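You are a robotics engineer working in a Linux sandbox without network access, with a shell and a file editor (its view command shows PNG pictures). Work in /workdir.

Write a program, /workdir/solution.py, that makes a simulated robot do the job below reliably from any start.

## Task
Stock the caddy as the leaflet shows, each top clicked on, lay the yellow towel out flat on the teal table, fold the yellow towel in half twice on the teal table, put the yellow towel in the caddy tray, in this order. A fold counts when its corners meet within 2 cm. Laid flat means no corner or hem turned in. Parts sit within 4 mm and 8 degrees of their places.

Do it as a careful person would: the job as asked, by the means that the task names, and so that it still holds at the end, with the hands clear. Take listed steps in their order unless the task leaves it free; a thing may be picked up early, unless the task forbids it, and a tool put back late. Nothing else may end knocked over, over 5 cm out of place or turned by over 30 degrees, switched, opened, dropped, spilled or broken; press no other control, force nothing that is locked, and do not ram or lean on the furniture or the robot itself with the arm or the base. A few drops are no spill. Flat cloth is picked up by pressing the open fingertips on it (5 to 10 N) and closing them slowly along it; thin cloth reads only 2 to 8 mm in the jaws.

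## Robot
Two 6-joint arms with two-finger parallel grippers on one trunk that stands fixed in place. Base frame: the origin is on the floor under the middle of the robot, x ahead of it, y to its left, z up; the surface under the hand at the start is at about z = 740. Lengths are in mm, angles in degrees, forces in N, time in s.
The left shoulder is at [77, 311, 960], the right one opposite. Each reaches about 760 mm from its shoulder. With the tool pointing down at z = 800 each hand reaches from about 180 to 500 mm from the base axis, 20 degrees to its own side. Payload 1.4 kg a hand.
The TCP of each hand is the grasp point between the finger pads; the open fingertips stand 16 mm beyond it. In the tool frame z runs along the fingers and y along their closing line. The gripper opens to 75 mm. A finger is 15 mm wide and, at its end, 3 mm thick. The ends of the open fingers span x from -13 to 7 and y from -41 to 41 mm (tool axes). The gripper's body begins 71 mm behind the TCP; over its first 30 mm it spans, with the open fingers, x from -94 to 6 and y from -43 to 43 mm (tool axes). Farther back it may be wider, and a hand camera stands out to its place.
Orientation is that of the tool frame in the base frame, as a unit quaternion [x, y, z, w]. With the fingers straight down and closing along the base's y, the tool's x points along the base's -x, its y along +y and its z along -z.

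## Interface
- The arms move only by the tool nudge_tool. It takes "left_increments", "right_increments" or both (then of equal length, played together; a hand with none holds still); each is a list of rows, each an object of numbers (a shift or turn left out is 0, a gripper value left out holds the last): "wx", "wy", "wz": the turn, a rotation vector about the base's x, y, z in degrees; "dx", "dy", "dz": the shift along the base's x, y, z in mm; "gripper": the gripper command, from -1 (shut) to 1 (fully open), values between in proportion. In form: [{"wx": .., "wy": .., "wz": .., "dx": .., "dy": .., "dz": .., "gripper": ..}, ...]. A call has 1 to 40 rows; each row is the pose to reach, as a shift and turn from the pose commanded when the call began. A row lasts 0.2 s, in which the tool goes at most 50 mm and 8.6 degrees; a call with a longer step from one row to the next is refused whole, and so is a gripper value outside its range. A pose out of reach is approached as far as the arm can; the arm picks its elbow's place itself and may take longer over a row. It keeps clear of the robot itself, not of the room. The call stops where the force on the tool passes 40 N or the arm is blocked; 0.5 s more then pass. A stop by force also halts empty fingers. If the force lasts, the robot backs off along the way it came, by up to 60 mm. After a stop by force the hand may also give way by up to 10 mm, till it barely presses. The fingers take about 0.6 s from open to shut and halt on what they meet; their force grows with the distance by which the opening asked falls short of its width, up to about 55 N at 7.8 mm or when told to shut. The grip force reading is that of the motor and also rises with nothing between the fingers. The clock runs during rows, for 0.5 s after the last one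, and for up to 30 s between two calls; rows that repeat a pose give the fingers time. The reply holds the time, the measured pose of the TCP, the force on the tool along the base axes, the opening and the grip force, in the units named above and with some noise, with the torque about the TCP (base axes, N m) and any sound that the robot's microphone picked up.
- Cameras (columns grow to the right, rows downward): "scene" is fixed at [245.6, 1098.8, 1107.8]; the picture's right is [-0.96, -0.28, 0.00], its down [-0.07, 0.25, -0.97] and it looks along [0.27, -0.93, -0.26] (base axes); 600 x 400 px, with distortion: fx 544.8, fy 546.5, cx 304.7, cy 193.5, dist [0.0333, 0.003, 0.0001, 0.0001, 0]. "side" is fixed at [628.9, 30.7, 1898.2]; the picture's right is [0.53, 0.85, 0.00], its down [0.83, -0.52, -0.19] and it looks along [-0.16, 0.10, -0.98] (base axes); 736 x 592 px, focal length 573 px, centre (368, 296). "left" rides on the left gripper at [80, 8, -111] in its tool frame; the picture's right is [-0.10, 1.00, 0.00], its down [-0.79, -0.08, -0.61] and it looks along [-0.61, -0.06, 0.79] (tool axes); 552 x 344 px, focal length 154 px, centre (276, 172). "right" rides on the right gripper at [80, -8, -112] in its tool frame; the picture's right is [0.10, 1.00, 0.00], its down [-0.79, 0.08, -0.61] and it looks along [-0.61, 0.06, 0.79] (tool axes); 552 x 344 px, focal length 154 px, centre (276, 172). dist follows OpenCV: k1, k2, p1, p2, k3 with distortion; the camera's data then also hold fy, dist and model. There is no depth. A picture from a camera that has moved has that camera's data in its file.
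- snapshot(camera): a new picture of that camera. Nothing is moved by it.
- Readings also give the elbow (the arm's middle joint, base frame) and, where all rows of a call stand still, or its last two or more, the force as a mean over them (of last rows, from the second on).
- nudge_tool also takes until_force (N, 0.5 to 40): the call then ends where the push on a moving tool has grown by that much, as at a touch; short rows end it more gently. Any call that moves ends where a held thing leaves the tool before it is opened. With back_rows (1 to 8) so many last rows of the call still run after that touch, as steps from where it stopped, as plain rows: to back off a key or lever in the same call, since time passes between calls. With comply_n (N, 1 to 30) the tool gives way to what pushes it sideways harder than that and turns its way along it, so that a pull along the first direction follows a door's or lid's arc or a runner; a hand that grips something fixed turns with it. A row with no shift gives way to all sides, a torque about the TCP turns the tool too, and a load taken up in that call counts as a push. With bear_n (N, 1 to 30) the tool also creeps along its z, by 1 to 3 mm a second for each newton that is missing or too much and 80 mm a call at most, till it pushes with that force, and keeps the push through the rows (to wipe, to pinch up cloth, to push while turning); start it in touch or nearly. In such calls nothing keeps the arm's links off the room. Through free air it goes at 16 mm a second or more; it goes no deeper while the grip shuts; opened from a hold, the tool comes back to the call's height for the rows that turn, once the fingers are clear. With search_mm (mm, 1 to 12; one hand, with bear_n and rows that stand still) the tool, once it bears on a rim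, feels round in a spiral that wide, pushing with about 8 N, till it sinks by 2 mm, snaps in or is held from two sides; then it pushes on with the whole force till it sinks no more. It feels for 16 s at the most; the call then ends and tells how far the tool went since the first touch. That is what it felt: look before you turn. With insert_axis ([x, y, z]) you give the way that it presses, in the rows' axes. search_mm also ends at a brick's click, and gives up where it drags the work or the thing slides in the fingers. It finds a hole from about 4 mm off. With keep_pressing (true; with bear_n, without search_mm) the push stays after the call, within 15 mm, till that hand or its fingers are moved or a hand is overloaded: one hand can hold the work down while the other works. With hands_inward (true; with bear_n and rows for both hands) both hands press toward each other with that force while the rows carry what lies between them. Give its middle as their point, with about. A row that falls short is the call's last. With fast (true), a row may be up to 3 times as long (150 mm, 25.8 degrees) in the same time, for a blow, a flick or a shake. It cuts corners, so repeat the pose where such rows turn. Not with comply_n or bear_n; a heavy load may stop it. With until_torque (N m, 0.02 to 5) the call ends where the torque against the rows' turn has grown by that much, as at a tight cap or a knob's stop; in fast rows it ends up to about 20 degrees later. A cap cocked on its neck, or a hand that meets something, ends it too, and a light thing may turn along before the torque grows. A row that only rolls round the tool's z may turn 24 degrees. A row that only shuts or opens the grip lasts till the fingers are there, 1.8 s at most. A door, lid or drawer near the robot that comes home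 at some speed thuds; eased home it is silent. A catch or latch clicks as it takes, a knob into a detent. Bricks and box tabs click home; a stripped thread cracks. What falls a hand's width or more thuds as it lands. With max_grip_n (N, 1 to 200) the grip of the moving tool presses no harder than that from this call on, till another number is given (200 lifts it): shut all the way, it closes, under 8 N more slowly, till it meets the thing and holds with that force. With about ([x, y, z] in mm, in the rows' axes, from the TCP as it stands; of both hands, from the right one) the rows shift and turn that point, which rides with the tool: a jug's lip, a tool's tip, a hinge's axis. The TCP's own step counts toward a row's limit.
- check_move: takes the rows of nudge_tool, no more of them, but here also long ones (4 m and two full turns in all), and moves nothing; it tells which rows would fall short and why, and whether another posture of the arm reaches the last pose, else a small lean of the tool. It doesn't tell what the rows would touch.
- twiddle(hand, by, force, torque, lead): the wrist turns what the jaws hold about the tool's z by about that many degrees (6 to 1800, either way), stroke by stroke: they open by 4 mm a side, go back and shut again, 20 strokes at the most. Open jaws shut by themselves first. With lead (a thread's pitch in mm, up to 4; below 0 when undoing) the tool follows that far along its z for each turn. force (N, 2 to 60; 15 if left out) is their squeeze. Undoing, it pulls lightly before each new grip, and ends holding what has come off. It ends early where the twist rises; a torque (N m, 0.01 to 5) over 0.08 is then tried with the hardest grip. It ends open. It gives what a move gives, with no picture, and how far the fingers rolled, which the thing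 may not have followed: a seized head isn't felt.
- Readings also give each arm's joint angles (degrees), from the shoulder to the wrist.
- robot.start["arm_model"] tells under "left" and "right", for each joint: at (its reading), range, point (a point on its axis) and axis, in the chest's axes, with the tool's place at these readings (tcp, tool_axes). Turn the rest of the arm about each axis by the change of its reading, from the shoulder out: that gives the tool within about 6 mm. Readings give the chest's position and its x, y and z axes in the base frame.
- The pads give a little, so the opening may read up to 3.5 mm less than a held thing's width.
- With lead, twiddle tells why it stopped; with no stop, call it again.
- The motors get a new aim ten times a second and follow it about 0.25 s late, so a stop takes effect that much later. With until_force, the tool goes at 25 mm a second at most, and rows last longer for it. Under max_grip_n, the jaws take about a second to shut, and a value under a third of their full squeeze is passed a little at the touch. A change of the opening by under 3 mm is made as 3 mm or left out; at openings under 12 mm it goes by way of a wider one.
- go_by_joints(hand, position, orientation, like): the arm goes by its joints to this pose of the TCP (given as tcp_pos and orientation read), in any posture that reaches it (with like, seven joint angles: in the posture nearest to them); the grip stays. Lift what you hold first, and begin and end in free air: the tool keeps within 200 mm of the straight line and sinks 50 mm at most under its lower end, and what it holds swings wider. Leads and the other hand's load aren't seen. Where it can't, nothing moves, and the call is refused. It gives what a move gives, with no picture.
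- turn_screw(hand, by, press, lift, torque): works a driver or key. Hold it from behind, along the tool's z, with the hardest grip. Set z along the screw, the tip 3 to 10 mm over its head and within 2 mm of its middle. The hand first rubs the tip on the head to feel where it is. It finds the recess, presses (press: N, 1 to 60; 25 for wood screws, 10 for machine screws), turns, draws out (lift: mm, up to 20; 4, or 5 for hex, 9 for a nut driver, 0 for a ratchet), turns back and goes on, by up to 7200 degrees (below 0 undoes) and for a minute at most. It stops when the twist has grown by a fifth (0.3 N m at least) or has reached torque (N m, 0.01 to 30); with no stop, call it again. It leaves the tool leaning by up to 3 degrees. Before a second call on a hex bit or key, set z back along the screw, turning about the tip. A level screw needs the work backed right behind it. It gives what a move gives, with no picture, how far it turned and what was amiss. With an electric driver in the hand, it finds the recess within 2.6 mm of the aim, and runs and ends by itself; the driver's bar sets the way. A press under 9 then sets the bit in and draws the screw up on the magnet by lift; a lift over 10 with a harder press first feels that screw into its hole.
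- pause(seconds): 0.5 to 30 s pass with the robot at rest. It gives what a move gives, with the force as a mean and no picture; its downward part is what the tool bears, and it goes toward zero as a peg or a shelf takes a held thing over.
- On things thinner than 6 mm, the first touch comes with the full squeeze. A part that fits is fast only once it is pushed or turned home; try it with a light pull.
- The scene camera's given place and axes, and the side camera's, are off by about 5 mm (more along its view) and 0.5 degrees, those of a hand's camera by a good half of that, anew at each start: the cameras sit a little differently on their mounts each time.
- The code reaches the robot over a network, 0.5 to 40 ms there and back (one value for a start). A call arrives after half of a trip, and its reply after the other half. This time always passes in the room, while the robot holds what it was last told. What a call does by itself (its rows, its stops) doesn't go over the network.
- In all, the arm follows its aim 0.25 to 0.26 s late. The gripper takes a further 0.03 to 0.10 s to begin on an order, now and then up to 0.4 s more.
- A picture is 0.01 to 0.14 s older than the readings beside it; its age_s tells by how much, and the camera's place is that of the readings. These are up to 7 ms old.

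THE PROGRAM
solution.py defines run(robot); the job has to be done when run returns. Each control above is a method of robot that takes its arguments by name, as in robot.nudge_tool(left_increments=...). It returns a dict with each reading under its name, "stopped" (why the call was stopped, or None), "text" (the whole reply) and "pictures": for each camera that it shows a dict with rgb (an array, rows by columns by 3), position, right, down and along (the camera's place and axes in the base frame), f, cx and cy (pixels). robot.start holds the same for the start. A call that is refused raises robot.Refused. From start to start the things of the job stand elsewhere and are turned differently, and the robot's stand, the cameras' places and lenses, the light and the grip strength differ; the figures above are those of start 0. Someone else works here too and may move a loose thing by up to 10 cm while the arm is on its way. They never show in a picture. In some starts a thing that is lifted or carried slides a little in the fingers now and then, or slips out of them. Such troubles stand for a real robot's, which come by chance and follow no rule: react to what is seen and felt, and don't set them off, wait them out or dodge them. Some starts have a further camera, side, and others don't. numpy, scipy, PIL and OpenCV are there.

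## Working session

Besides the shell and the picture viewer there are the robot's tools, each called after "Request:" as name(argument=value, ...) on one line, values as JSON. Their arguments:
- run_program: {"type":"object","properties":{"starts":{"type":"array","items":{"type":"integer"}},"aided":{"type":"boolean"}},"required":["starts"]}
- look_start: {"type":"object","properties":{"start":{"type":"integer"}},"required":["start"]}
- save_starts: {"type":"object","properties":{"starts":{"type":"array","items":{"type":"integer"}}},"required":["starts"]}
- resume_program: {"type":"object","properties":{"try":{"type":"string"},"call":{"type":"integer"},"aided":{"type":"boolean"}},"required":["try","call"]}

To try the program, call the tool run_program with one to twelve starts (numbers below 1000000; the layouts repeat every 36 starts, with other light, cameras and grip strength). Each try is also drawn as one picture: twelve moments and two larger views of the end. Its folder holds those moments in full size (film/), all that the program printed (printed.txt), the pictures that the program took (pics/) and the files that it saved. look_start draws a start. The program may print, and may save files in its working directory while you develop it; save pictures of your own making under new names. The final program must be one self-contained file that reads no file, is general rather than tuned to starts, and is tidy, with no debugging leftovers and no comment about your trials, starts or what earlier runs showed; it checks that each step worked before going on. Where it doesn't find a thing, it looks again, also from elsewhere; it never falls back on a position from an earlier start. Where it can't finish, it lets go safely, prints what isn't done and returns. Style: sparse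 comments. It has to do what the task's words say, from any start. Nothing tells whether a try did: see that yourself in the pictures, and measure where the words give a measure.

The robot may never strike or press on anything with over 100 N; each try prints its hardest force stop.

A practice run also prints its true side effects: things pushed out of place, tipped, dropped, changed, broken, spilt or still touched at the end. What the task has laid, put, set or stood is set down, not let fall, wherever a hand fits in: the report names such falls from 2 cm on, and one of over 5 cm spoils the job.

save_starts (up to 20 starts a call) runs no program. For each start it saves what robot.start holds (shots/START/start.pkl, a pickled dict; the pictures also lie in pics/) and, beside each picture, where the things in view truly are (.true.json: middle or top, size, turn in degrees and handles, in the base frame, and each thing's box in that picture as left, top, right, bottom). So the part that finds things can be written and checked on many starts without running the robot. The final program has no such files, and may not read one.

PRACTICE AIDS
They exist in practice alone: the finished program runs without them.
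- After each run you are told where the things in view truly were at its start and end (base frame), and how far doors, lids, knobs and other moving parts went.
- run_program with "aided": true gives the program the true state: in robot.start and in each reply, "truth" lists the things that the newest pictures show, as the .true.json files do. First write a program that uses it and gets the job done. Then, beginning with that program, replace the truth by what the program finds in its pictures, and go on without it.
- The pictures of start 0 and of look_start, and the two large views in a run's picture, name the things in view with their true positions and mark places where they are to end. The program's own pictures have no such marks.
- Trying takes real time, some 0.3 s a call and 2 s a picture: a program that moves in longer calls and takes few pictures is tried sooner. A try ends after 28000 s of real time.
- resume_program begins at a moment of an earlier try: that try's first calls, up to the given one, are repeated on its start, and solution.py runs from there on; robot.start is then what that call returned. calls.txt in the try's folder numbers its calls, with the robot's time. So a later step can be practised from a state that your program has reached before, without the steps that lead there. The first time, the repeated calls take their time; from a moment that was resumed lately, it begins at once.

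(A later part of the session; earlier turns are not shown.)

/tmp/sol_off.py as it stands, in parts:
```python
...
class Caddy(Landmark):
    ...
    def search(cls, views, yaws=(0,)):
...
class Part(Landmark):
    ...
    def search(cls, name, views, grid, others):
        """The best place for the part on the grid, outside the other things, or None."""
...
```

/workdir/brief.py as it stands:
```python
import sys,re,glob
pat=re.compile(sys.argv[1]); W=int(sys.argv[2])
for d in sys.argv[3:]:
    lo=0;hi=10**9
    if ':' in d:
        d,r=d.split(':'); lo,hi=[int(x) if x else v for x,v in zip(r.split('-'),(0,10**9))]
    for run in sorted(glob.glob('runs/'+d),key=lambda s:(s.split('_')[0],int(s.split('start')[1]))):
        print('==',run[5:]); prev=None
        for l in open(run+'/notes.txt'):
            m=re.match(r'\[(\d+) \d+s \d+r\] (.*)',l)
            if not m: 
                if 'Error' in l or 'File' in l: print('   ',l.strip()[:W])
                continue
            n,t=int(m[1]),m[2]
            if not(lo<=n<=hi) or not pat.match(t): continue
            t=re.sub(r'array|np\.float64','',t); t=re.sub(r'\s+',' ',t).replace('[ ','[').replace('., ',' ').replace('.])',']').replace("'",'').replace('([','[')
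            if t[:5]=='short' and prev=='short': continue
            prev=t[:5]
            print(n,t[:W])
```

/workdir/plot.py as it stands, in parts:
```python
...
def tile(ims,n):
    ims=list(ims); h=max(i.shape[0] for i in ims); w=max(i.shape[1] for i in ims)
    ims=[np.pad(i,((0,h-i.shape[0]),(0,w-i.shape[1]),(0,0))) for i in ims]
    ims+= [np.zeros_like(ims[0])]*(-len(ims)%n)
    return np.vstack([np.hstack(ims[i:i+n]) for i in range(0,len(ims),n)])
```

```bash
cd /workdir; cat ff.py; python3 ff.py '026_*' '027_*'
```

```text
import re,glob,sys,numpy as np
np.set_printoptions(precision=0,suppress=True)
def pts(t): return np.array([[float(x) for x in m.split()] for m in re.findall(r'\((-?\d+ -?\d+ -?\d+)\)',t)])
for pat in sys.argv[1:]:
  for run in sorted(glob.glob('runs/'+pat)):
    L=[re.match(r'\[(\d+) \d+s \d+r\] (.*)',l) for l in open(run+'/notes.txt')]; L=[(int(m[1]),m[2]) for m in L if m]
    for i,(n,t) in enumerate(L):
        if not t.startswith('fold plans'): continue
        before=[pts(x) for _,x in L[:i] if x.startswith('shape')][-1]
        seg=[]
        for _,x in L[i+1:]:
            seg.append(x)
            if x.startswith('shape'): break
        over=[x for x in seg if x.startswith('over')]
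        if not over or not seg[-1].startswith('shape'): continue
        after=pts(seg[-1]); o=pts(over[0])
        tips=re.findall(r"'(left|right)', ([\d.]+), array\(\[([^\]]*)\]",over[0])
        for side,w,tip in tips:
            tip=np.array([float(x) for x in tip.split(',')])
            take=[x for x in seg if x.startswith('take '+side)][0]; arch=[x for x in seg if x.startswith('arch '+side)][0]
            k=int(re.search(r'true (\d)',take)[1]); nb=[(k+1)%4,(k-1)%4]; p=max(nb,key=lambda j:abs(before[j,0]-before[k,0]))
            yaw=re.search(r'yaw (\S+) tilt (\d+) al (\S+) bite (\d+)',take).groups(); a=arch.split()
            print(run[5:].replace('_start','/').ljust(7),side[0],'%4s %2s %s %s'%yaw,'tw %4d %4s %2s'%(float(a[3]),a[4],a[5]),'w',w,'low',before[p,:2],'tip',tip-[*before[p,:2],0],'top@over',o[k]-[*before[p,:2],0],'low moved',(o-before)[p,:2],(after-o)[p,:2],'top-low',after[k]-[*after[p,:2],0],int(np.hypot(*(after[k]-after[p])[:2])))
026/0   l  -15 25 0.87 29 tw -148 0.50 24 w 2.0 low [260.  76.] tip [  9. -22.  13.] top@over [  8. -22.  19.] low moved [-4. -5.] [2. 1.] top-low [-12.  -9.   4.] 15
026/0   r   20 18 0.87 29 tw  142    1  0 w 2.6 low [ 276. -252.] tip [11. 33. 11.] top@over [14. 29. 24.] low moved [-1.  0.] [-9. -2.] top-low [-2.  1. 18.] 2
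026/1   l  -31 25 0.97 29 tw -119 0.75  0 w 2.5 low [254.  97.] tip [  9. -21.   8.] top@over [ 14. -12.  16.] low moved [ 1. -1.] [5. 0.] top-low [ 0. -2. 10.] 2
026/1   r   16 18 0.87 29 tw  149    1  0 w 3.7 low [ 266. -231.] tip [ 7. 27.  9.] top@over [10. 25.  8.] low moved [0. 6.] [ 5. -3.] top-low [-9.  8. 23.] 12
026/1   l  -34 31 0.97 29 tw -125    1 12 w 2.9 low [287.  77.] tip [  7. -18.  10.] top@over [ 16. -10.  19.] low moved [-3. -1.] [1. 1.] top-low [ 8.  1. 13.] 8
026/1   r   25 18 0.97 29 tw  117 0.75  0 w 1.6 low [ 252. -246.] tip [13. 25.  8.] top@over [13. 26. 19.] low moved [-3.  1.] [ 2. -1.] top-low [ 2.  7. 12.] 7
026/12  l  -58 31 0.97 29 tw  -72    0  0 w 2.5 low [264.  38.] tip [ 15. -10.  10.] top@over [ 15. -11.  11.] low moved [-3. -2.] [-1. -2.] top-low [ 6.  3. 13.] 6
026/12  r   32 10 0.97 29 tw  111    1  0 w 2.8 low [ 247. -289.] tip [11. 26.  8.] top@over [11. 27. 20.] low moved [2. 6.] [ 1. -1.] top-low [ 2.  7. 15.] 7
026/15  l  -45 43 1.00 29 tw  -92    1  0 w 1.7 low [263. -60.] tip [ 12. -19.  10.] top@over [ 16. -15.  15.] low moved [-8. -7.] [1. 3.] top-low [15.  3. 15.] 15
026/15  r   35 18 0.97 29 tw  109    1 12 w 2.6 low [ 258. -388.] tip [13. 28.  9.] top@over [10. 22. 17.] low moved [-1.  0.] [3. 1.] top-low [ 0.  8. 14.] 8
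026/15  l  -47 43 1.00 29 tw  -85    1  0 w 2.9 low [267. -72.] tip [ 19. -20.  10.] top@over [ 21. -19.  13.] low moved [-2. -3.] [-3.  1.] top-low [ 0. -1. 11.] 1
026/15  r   34 25 0.97 29 tw  113    1 12 w 3.8 low [ 275. -402.] tip [19. 32. 12.] top@over [19. 26. 12.] low moved [1. 5.] [-4.  2.] top-low [-14.  10.  15.] 17
026/18  l  -35 25 0.97 29 tw -110 0.75  0 w 1.2 low [261.  87.] tip [ 12. -23.   9.] top@over [ 16. -14.  15.] low moved [ 3. -1.] [2. 1.] top-low [ 3. -3. 11.] 4
026/18  r   38 25 0.97 29 tw  107    1  0 w 4.1 low [ 271. -241.] tip [11. 24. 10.] top@over [17. 21.  9.] low moved [2. 1.] [-2. -1.] top-low [ 8.  9. 22.] 12
026/2   l  -11 37 0.87 36 tw -167 0.50 24 w 4.2 low [272. -12.] tip [  2. -28.  10.] top@over [  1. -25.  20.] low moved [-3. -2.] [-1.  0.] top-low [-5. -2. 15.] 5
026/2   r   16 18 0.87 29 tw  143    1 12 w 1.0 low [ 253. -339.] tip [13. 29. 10.] top@over [16. 22. 10.] low moved [-7.  1.] [-13.   0.] top-low [-11.  11.   9.] 15
026/22  l  -17 43 0.87 29 tw -144 0.75  0 w 2.9 low [266. -75.] tip [ 13. -29.  12.] top@over [ 13. -30.  24.] low moved [-9. -6.] [-6.  5.] top-low [-25.  -1.  -5.] 25
026/22  r   22 25 0.87 29 tw  137    1 12 w 3.2 low [ 281. -402.] tip [11. 32. 11.] top@over [13. 20. 11.] low moved [1. 0.] [-24.   3.] top-low [-31.  11. -12.] 32
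026/22  l  -12 43 0.87 29 tw -152    1  0 w 3.4 low [281. -61.] tip [  9. -30.  15.] top@over [ 17. -30.  15.] low moved [ 0. -3.] [-5.  7.] top-low [ 3. -1. 23.] 3
026/22  r   33 31 0.97 29 tw  117    1 24 w 2.7 low [ 293. -388.] tip [13. 27.  8.] top@over [11. 19. 15.] low moved [ 9. -3.] [-9.  9.] top-low [-7.  9. 15.] 11
026/27  l  -30 37 0.97 29 tw -124    1 24 w 2.7 low [326.  91.] tip [ 10. -24.  13.] top@over [ 11. -19.  22.] low moved [-3. -3.] [0. 0.] top-low [ 2.  2. 14.] 2
026/27  r   31 31 0.97 29 tw  114    1 12 w 2.7 low [ 314. -236.] tip [11. 27.  9.] top@over [12. 24. 17.] low moved [6. 1.] [ 1. -1.] top-low [-1. 14. 13.] 14
026/3   l  -31 31 0.97 29 tw -121    1  0 w 2.0 low [274.  72.] tip [ 10. -19.  12.] top@over [ 17. -16.   9.] low moved [0. 0.] [-1.  1.] top-low [ 2. -3. 21.] 3
026/3   r   33 18 0.97 29 tw  111    1 12 w 2.6 low [ 276. -253.] tip [14. 31.  9.] top@over [15. 25. 24.] low moved [4. 2.] [-8. -4.] top-low [-3. 11. 10.] 11
026/3   l  -38 31 0.97 29 tw -109 0.75  0 w 3.3 low [257.  72.] tip [ 12. -19.  10.] top@over [ 14. -16.  21.] low moved [ 4. -2.] [ 0. -1.] top-low [-1.  5. 14.] 5
026/3   r   32 10 0.97 29 tw  111 0.75  0 w 2.6 low [ 249. -254.] tip [ 9. 28.  7.] top@over [10. 28. 16.] low moved [ 8. -1.] [0. 0.] top-low [-12.  11.  11.] 16
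026/4   l  -20 37 0.87 29 tw -137    1 12 w 3.2 low [313.  48.] tip [ 11. -24.  12.] top@over [ 24. -18.  14.] low moved [ 3. -2.] [1. 0.] top-low [-2. -2. 16.] 2
026/4   r   35 37 0.97 29 tw  116    1 24 w 3.6 low [ 336. -279.] tip [18. 31. 14.] top@over [24. 26. 15.] low moved [6. 2.] [-14.  -5.] top-low [-21.   7.   9.] 22
026/5   l  -30 25 0.97 29 tw -120 0.50 24 w 2.2 low [245.  72.] tip [ 10. -18.  13.] top@over [ 10. -17.  21.] low moved [ 4. -3.] [-2.  1.] top-low [-6.  0. 12.] 6
026/5   r   36 18 0.97 29 tw  110    1  0 w 2.9 low [ 255. -255.] tip [14. 29. 11.] top@over [16. 28. 23.] low moved [-4.  3.] [ 3. -2.] top-low [-10.   7.   8.] 12
026/6   l  -14 25 0.87 29 tw -153 0.50 24 w 2.3 low [252.  51.] tip [  5. -20.   9.] top@over [  5. -16.  13.] low moved [-4. -3.] [5. 3.] top-low [-2. -3. 11.] 3
026/6   r   31 18 0.97 29 tw  116    1  0 w 4.0 low [ 261. -278.] tip [13. 31.  8.] top@over [18. 25.  7.] low moved [-3.  6.] [-1. -1.] top-low [16.  8. 23.] 17
027/10  l  -27 31 0.97 29 tw -130    1  0 w 2.7 low [276.  72.] tip [ 14. -28.  14.] top@over [ 20. -26.  16.] low moved [-29.  -5.] [-9.  0.] top-low [-7. 14. 16.] 15
027/10  r   34 18 0.97 29 tw  111    1  0 w 2.0 low [ 267. -252.] tip [17. 29. 10.] top@over [22. 28. 17.] low moved [13.  2.] [2. 2.] top-low [-9. 16. 11.] 18
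027/11  l  -30 25 0.97 29 tw -126    1  0 w 4.3 low [274.  82.] tip [ 11. -25.  11.] top@over [ 22. -20.  15.] low moved [-4. -4.] [-3.  1.] top-low [17.  4. 23.] 17
027/11  r   31 25 0.97 29 tw  114    1  0 w 2.7 low [ 265. -246.] tip [14. 25.  8.] top@over [19. 22. 15.] low moved [ 4. -2.] [1. 1.] top-low [ 4. 13. 11.] 13
027/14  l  -16 37 0.87 29 tw -150    1  0 w 3.5 low [282.  74.] tip [ 13. -29.  14.] top@over [ 21. -26.  12.] low moved [-7. -4.] [-2.  0.] top-low [-20.   6.  11.] 20
027/14  r   34 18 0.97 29 tw  109    1  0 w 2.5 low [ 279. -255.] tip [23. 30. 10.] top@over [28. 27. 17.] low moved [-1.  1.] [1. 0.] top-low [-5. 12.  7.] 13
027/28  l  -31 43 0.97 29 tw -124    1  0 w 2.7 low [340.  87.] tip [ 14. -24.  15.] top@over [ 18. -22.  18.] low moved [-2. -3.] [-3.  1.] top-low [-17.   6.   3.] 18
027/28  r   29 31 0.97 29 tw  115    1  0 w 2.7 low [ 330. -240.] tip [19. 32. 12.] top@over [23. 27. 19.] low moved [ 7. -1.] [-7.  0.] top-low [-21.  14.   2.] 25
027/33  l  -19 37 0.87 29 tw -140 0.75  0 w 2.5 low [259. -16.] tip [ 16. -28.  14.] top@over [ 16. -28.  21.] low moved [ 0. -1.] [-3.  1.] top-low [-15.   3.   0.] 15
027/33  r   36 25 0.97 29 tw  111    1  0 w 4.0 low [ 274. -343.] tip [20. 30. 11.] top@over [22. 25. 11.] low moved [3. 1.] [-23.   0.] top-low [-25.  12.   7.] 27
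027/7   l  -32 25 0.97 29 tw -115    1  0 w 2.6 low [267.  89.] tip [  7. -20.   9.] top@over [ 17. -14.  14.] low moved [1. 0.] [ 0. -2.] top-low [ 6. -5. 11.] 7
027/7   r   21 18 0.87 29 tw  139    1  0 w 3.8 low [ 274. -239.] tip [ 8. 26.  8.] top@over [12. 23.  7.] low moved [4. 4.] [-1. -2.] top-low [ 5.  8. 23.] 9
027/8   l  -13 37 0.87 29 tw -153    1  0 w 3.5 low [293.  55.] tip [  8. -25.  13.] top@over [ 15. -24.   9.] low moved [-2. -1.] [-6. -1.] top-low [-3.  6. 22.] 6
027/8   r   33 25 0.97 29 tw  113    1  0 w 3.1 low [ 300. -269.] tip [15. 29.  9.] top@over [19. 26.  8.] low moved [5. 0.] [-1.  0.] top-low [-1. 11. 19.] 11
027/9   l  -49 37 1.00 29 tw  -86    1  0 w 2.3 low [281.  50.] tip [ 12. -18.   9.] top@over [ 20. -11.  11.] low moved [7. 2.] [1. 0.] top-low [ 3. -5. 14.] 5
027/9   r   29 18 0.97 29 tw  117    1  0 w 3.2 low [ 278. -274.] tip [14. 28. 10.] top@over [17. 26.  7.] low moved [-2.  5.] [-2. -2.] top-low [13. 10. 23.] 16
```

```bash
cd /workdir; python3 brief.py 'take |arch|over|shape|fold plans|short|stopped|shut|taken' 200 '027_start33' | awk '/fold plans/{f=1} f' | head -14;  python3 - <<'EOF'
import cv2,glob,numpy as np,plot
ims=[]
for st in (33,28,14,11):
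    fs=sorted(glob.glob(f'runs/027_start{st}/0*.png'))
    i=[k for k,f in enumerate(fs) if 'over_left' in f][-1]
    for f in fs[i-3:i+5]:
        if 'over_left' in f or 'over_right' in f: ims.append(cv2.resize(cv2.imread(f)[20:260,156:396],(330,330)))
        elif 'over_scene' in f: ims.append(cv2.resize(cv2.imread(f)[90:250,250:410],(330,330)))
        elif 'shape' in f: ims.append(cv2.resize(cv2.imread(f)[30:370,30:370],(330,330)))
    ims=ims[:len(ims)//5*5] if len(ims)%5<3 else ims+[0*ims[0]]*(5-len(ims)%5)
cv2.imwrite('v/a.png',plot.tile(ims,5))
EOF
```

```text
263 fold plans 2.62 True [9. 24.]
266 take left yaw -19 tilt 37 al 0.87 bite 29.00 [591.9 -8. ] moved [-1.8 0.9] angle 86 true 2 at [-3.2 -2.7 10. ]
266 take right yaw 36 tilt 25 al 0.97 bite 29.00 [606.7 -331.5] moved [-4.2 3. ] angle 94 true 1 at [-4.6 -0.2 5. ]
268 shut [(3.0, [0.8, 3.6, 0.2]), (8.0)), (4.5, [3.5, -3.7, 1.1]), (8.9))]
271 taken [(left, 2.8, [577 -29 10]), (right, 4.0, [582 -307 8])] (278 -343 4) (583 -308 8) (579 -28 19) (262 -16 3)
271 arch left twist -140.43 0.75 0 end [266.7 -34.3]
271 arch right twist 111.30 1 0 end [284.7 -317.7]
275 over [(left, 2.5, [275 -44 14]), (right, 4.0, [294 -313 11])] (277 -342 3) (296 -318 11) (275 -44 21) (259 -17 3)
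279 shape (254 -342 3) (229 -330 7) (241 -13 0) (256 -16 3) open 0.53 top 21.00 area 0.52 SPREAD 329.26
282 take right yaw -1 tilt 10 al 1.00 bite 44 [366.1 -347.9] moved [1.4 0.5] angle 177 true 0 at [-113.7 5.7 3. ]
284 shut [(10.0, [0.3, -5.9, 3.1]), (9.4))]
286 taken [(right, 9.2, [367 -307 11])] (268 -346 5) (241 -336 8) (243 -15 0) (258 -19 3)
294 shape (331 -477 3) (303 -468 11) (273 -150 3) (289 -152 3) open 0.52 top 23.00 area 0.52 SPREAD 332.10
297 take right yaw 5 tilt 10 al 1.00 bite 44 [363.1 -477.3] moved [2.6 1.2] angle 177 true 0 at [-34.8 -0.7 3. ]
```

View /workdir/v/a.png

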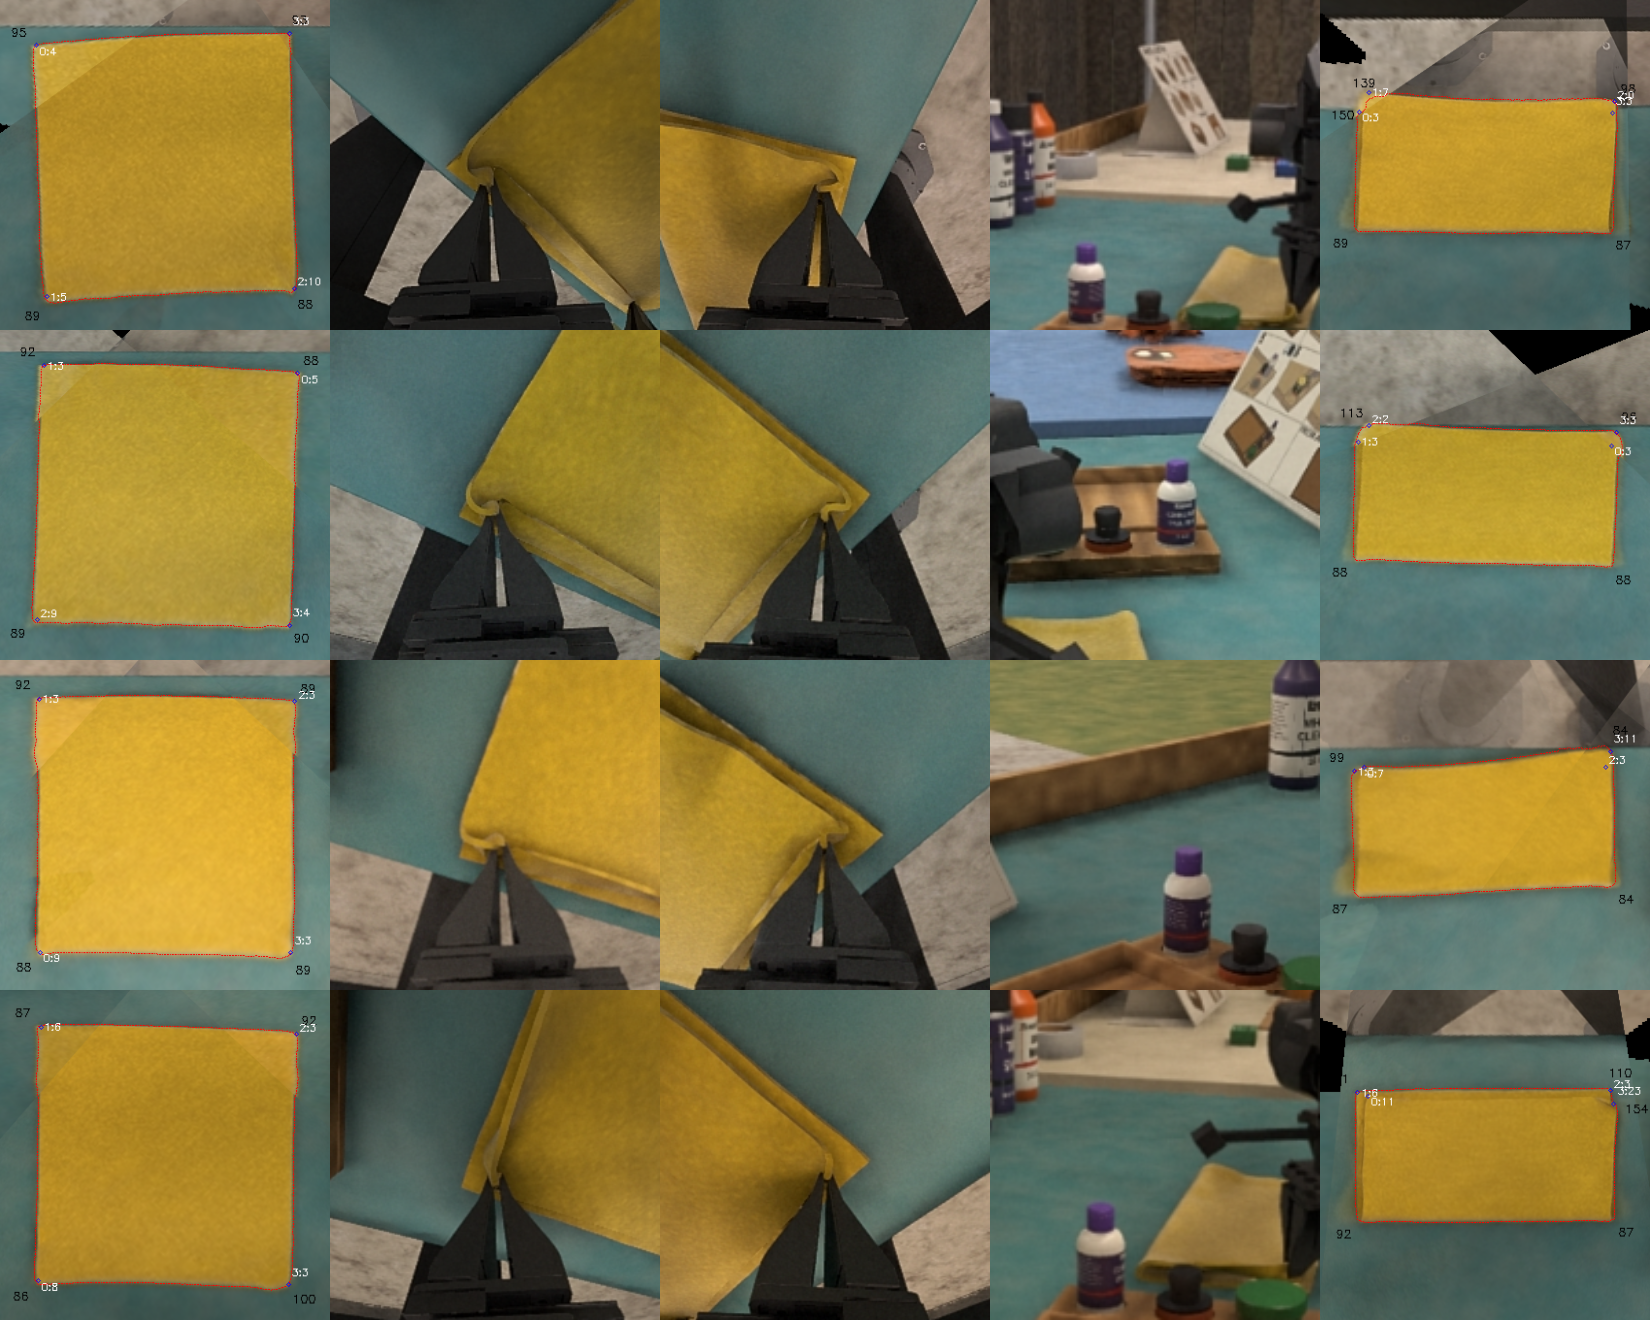

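```bash
cd /workdir; python3 ff.py '026_*' '027_*' > /tmp/ff.txt; python3 - <<'EOF'
import cv2,glob,numpy as np,plot,re,collections
cnt=collections.Counter(); items=[]
for l in open('/tmp/ff.txt'):
    w=l.split(); run='runs/'+w[0].replace('/','_start'); side={'l':'left','r':'right'}[w[1]]
    fs=sorted(glob.glob(f'{run}/0*_over_left.png')); f=fs[cnt[run,side]]; cnt[run,side]+=1
    if side=='right': f=f.replace('%s_over_left'%f[-18:-14],'%04d_over_right'%(int(f[-18:-14])+1))
    e=[float(x) for x in re.search(r'top-low \[(.*?)\]',l)[1].split()]
    im=cv2.imread(f)[90:200,(210 if side=='left' else 232):(320 if side=='left' else 342)]
    if side=='right': im=im[:,::-1]
    im=cv2.resize(im,(220,220),interpolation=cv2.INTER_CUBIC)
    cv2.putText(im,'%s%s e%d,%d z%d'%(w[0][2:],w[1],*e),(3,14),0,.45,(255,255,255)); cv2.putText(im,'y%s t%s s%s'%(w[2],w[3],w[8]),(3,212),0,.45,(255,255,255))
    items.append((e[0],im))
cv2.imwrite('v/a.png',plot.tile([im for e,im in sorted(items,key=lambda t:t[0])],8))
EOF
```

```text
(no output)
```

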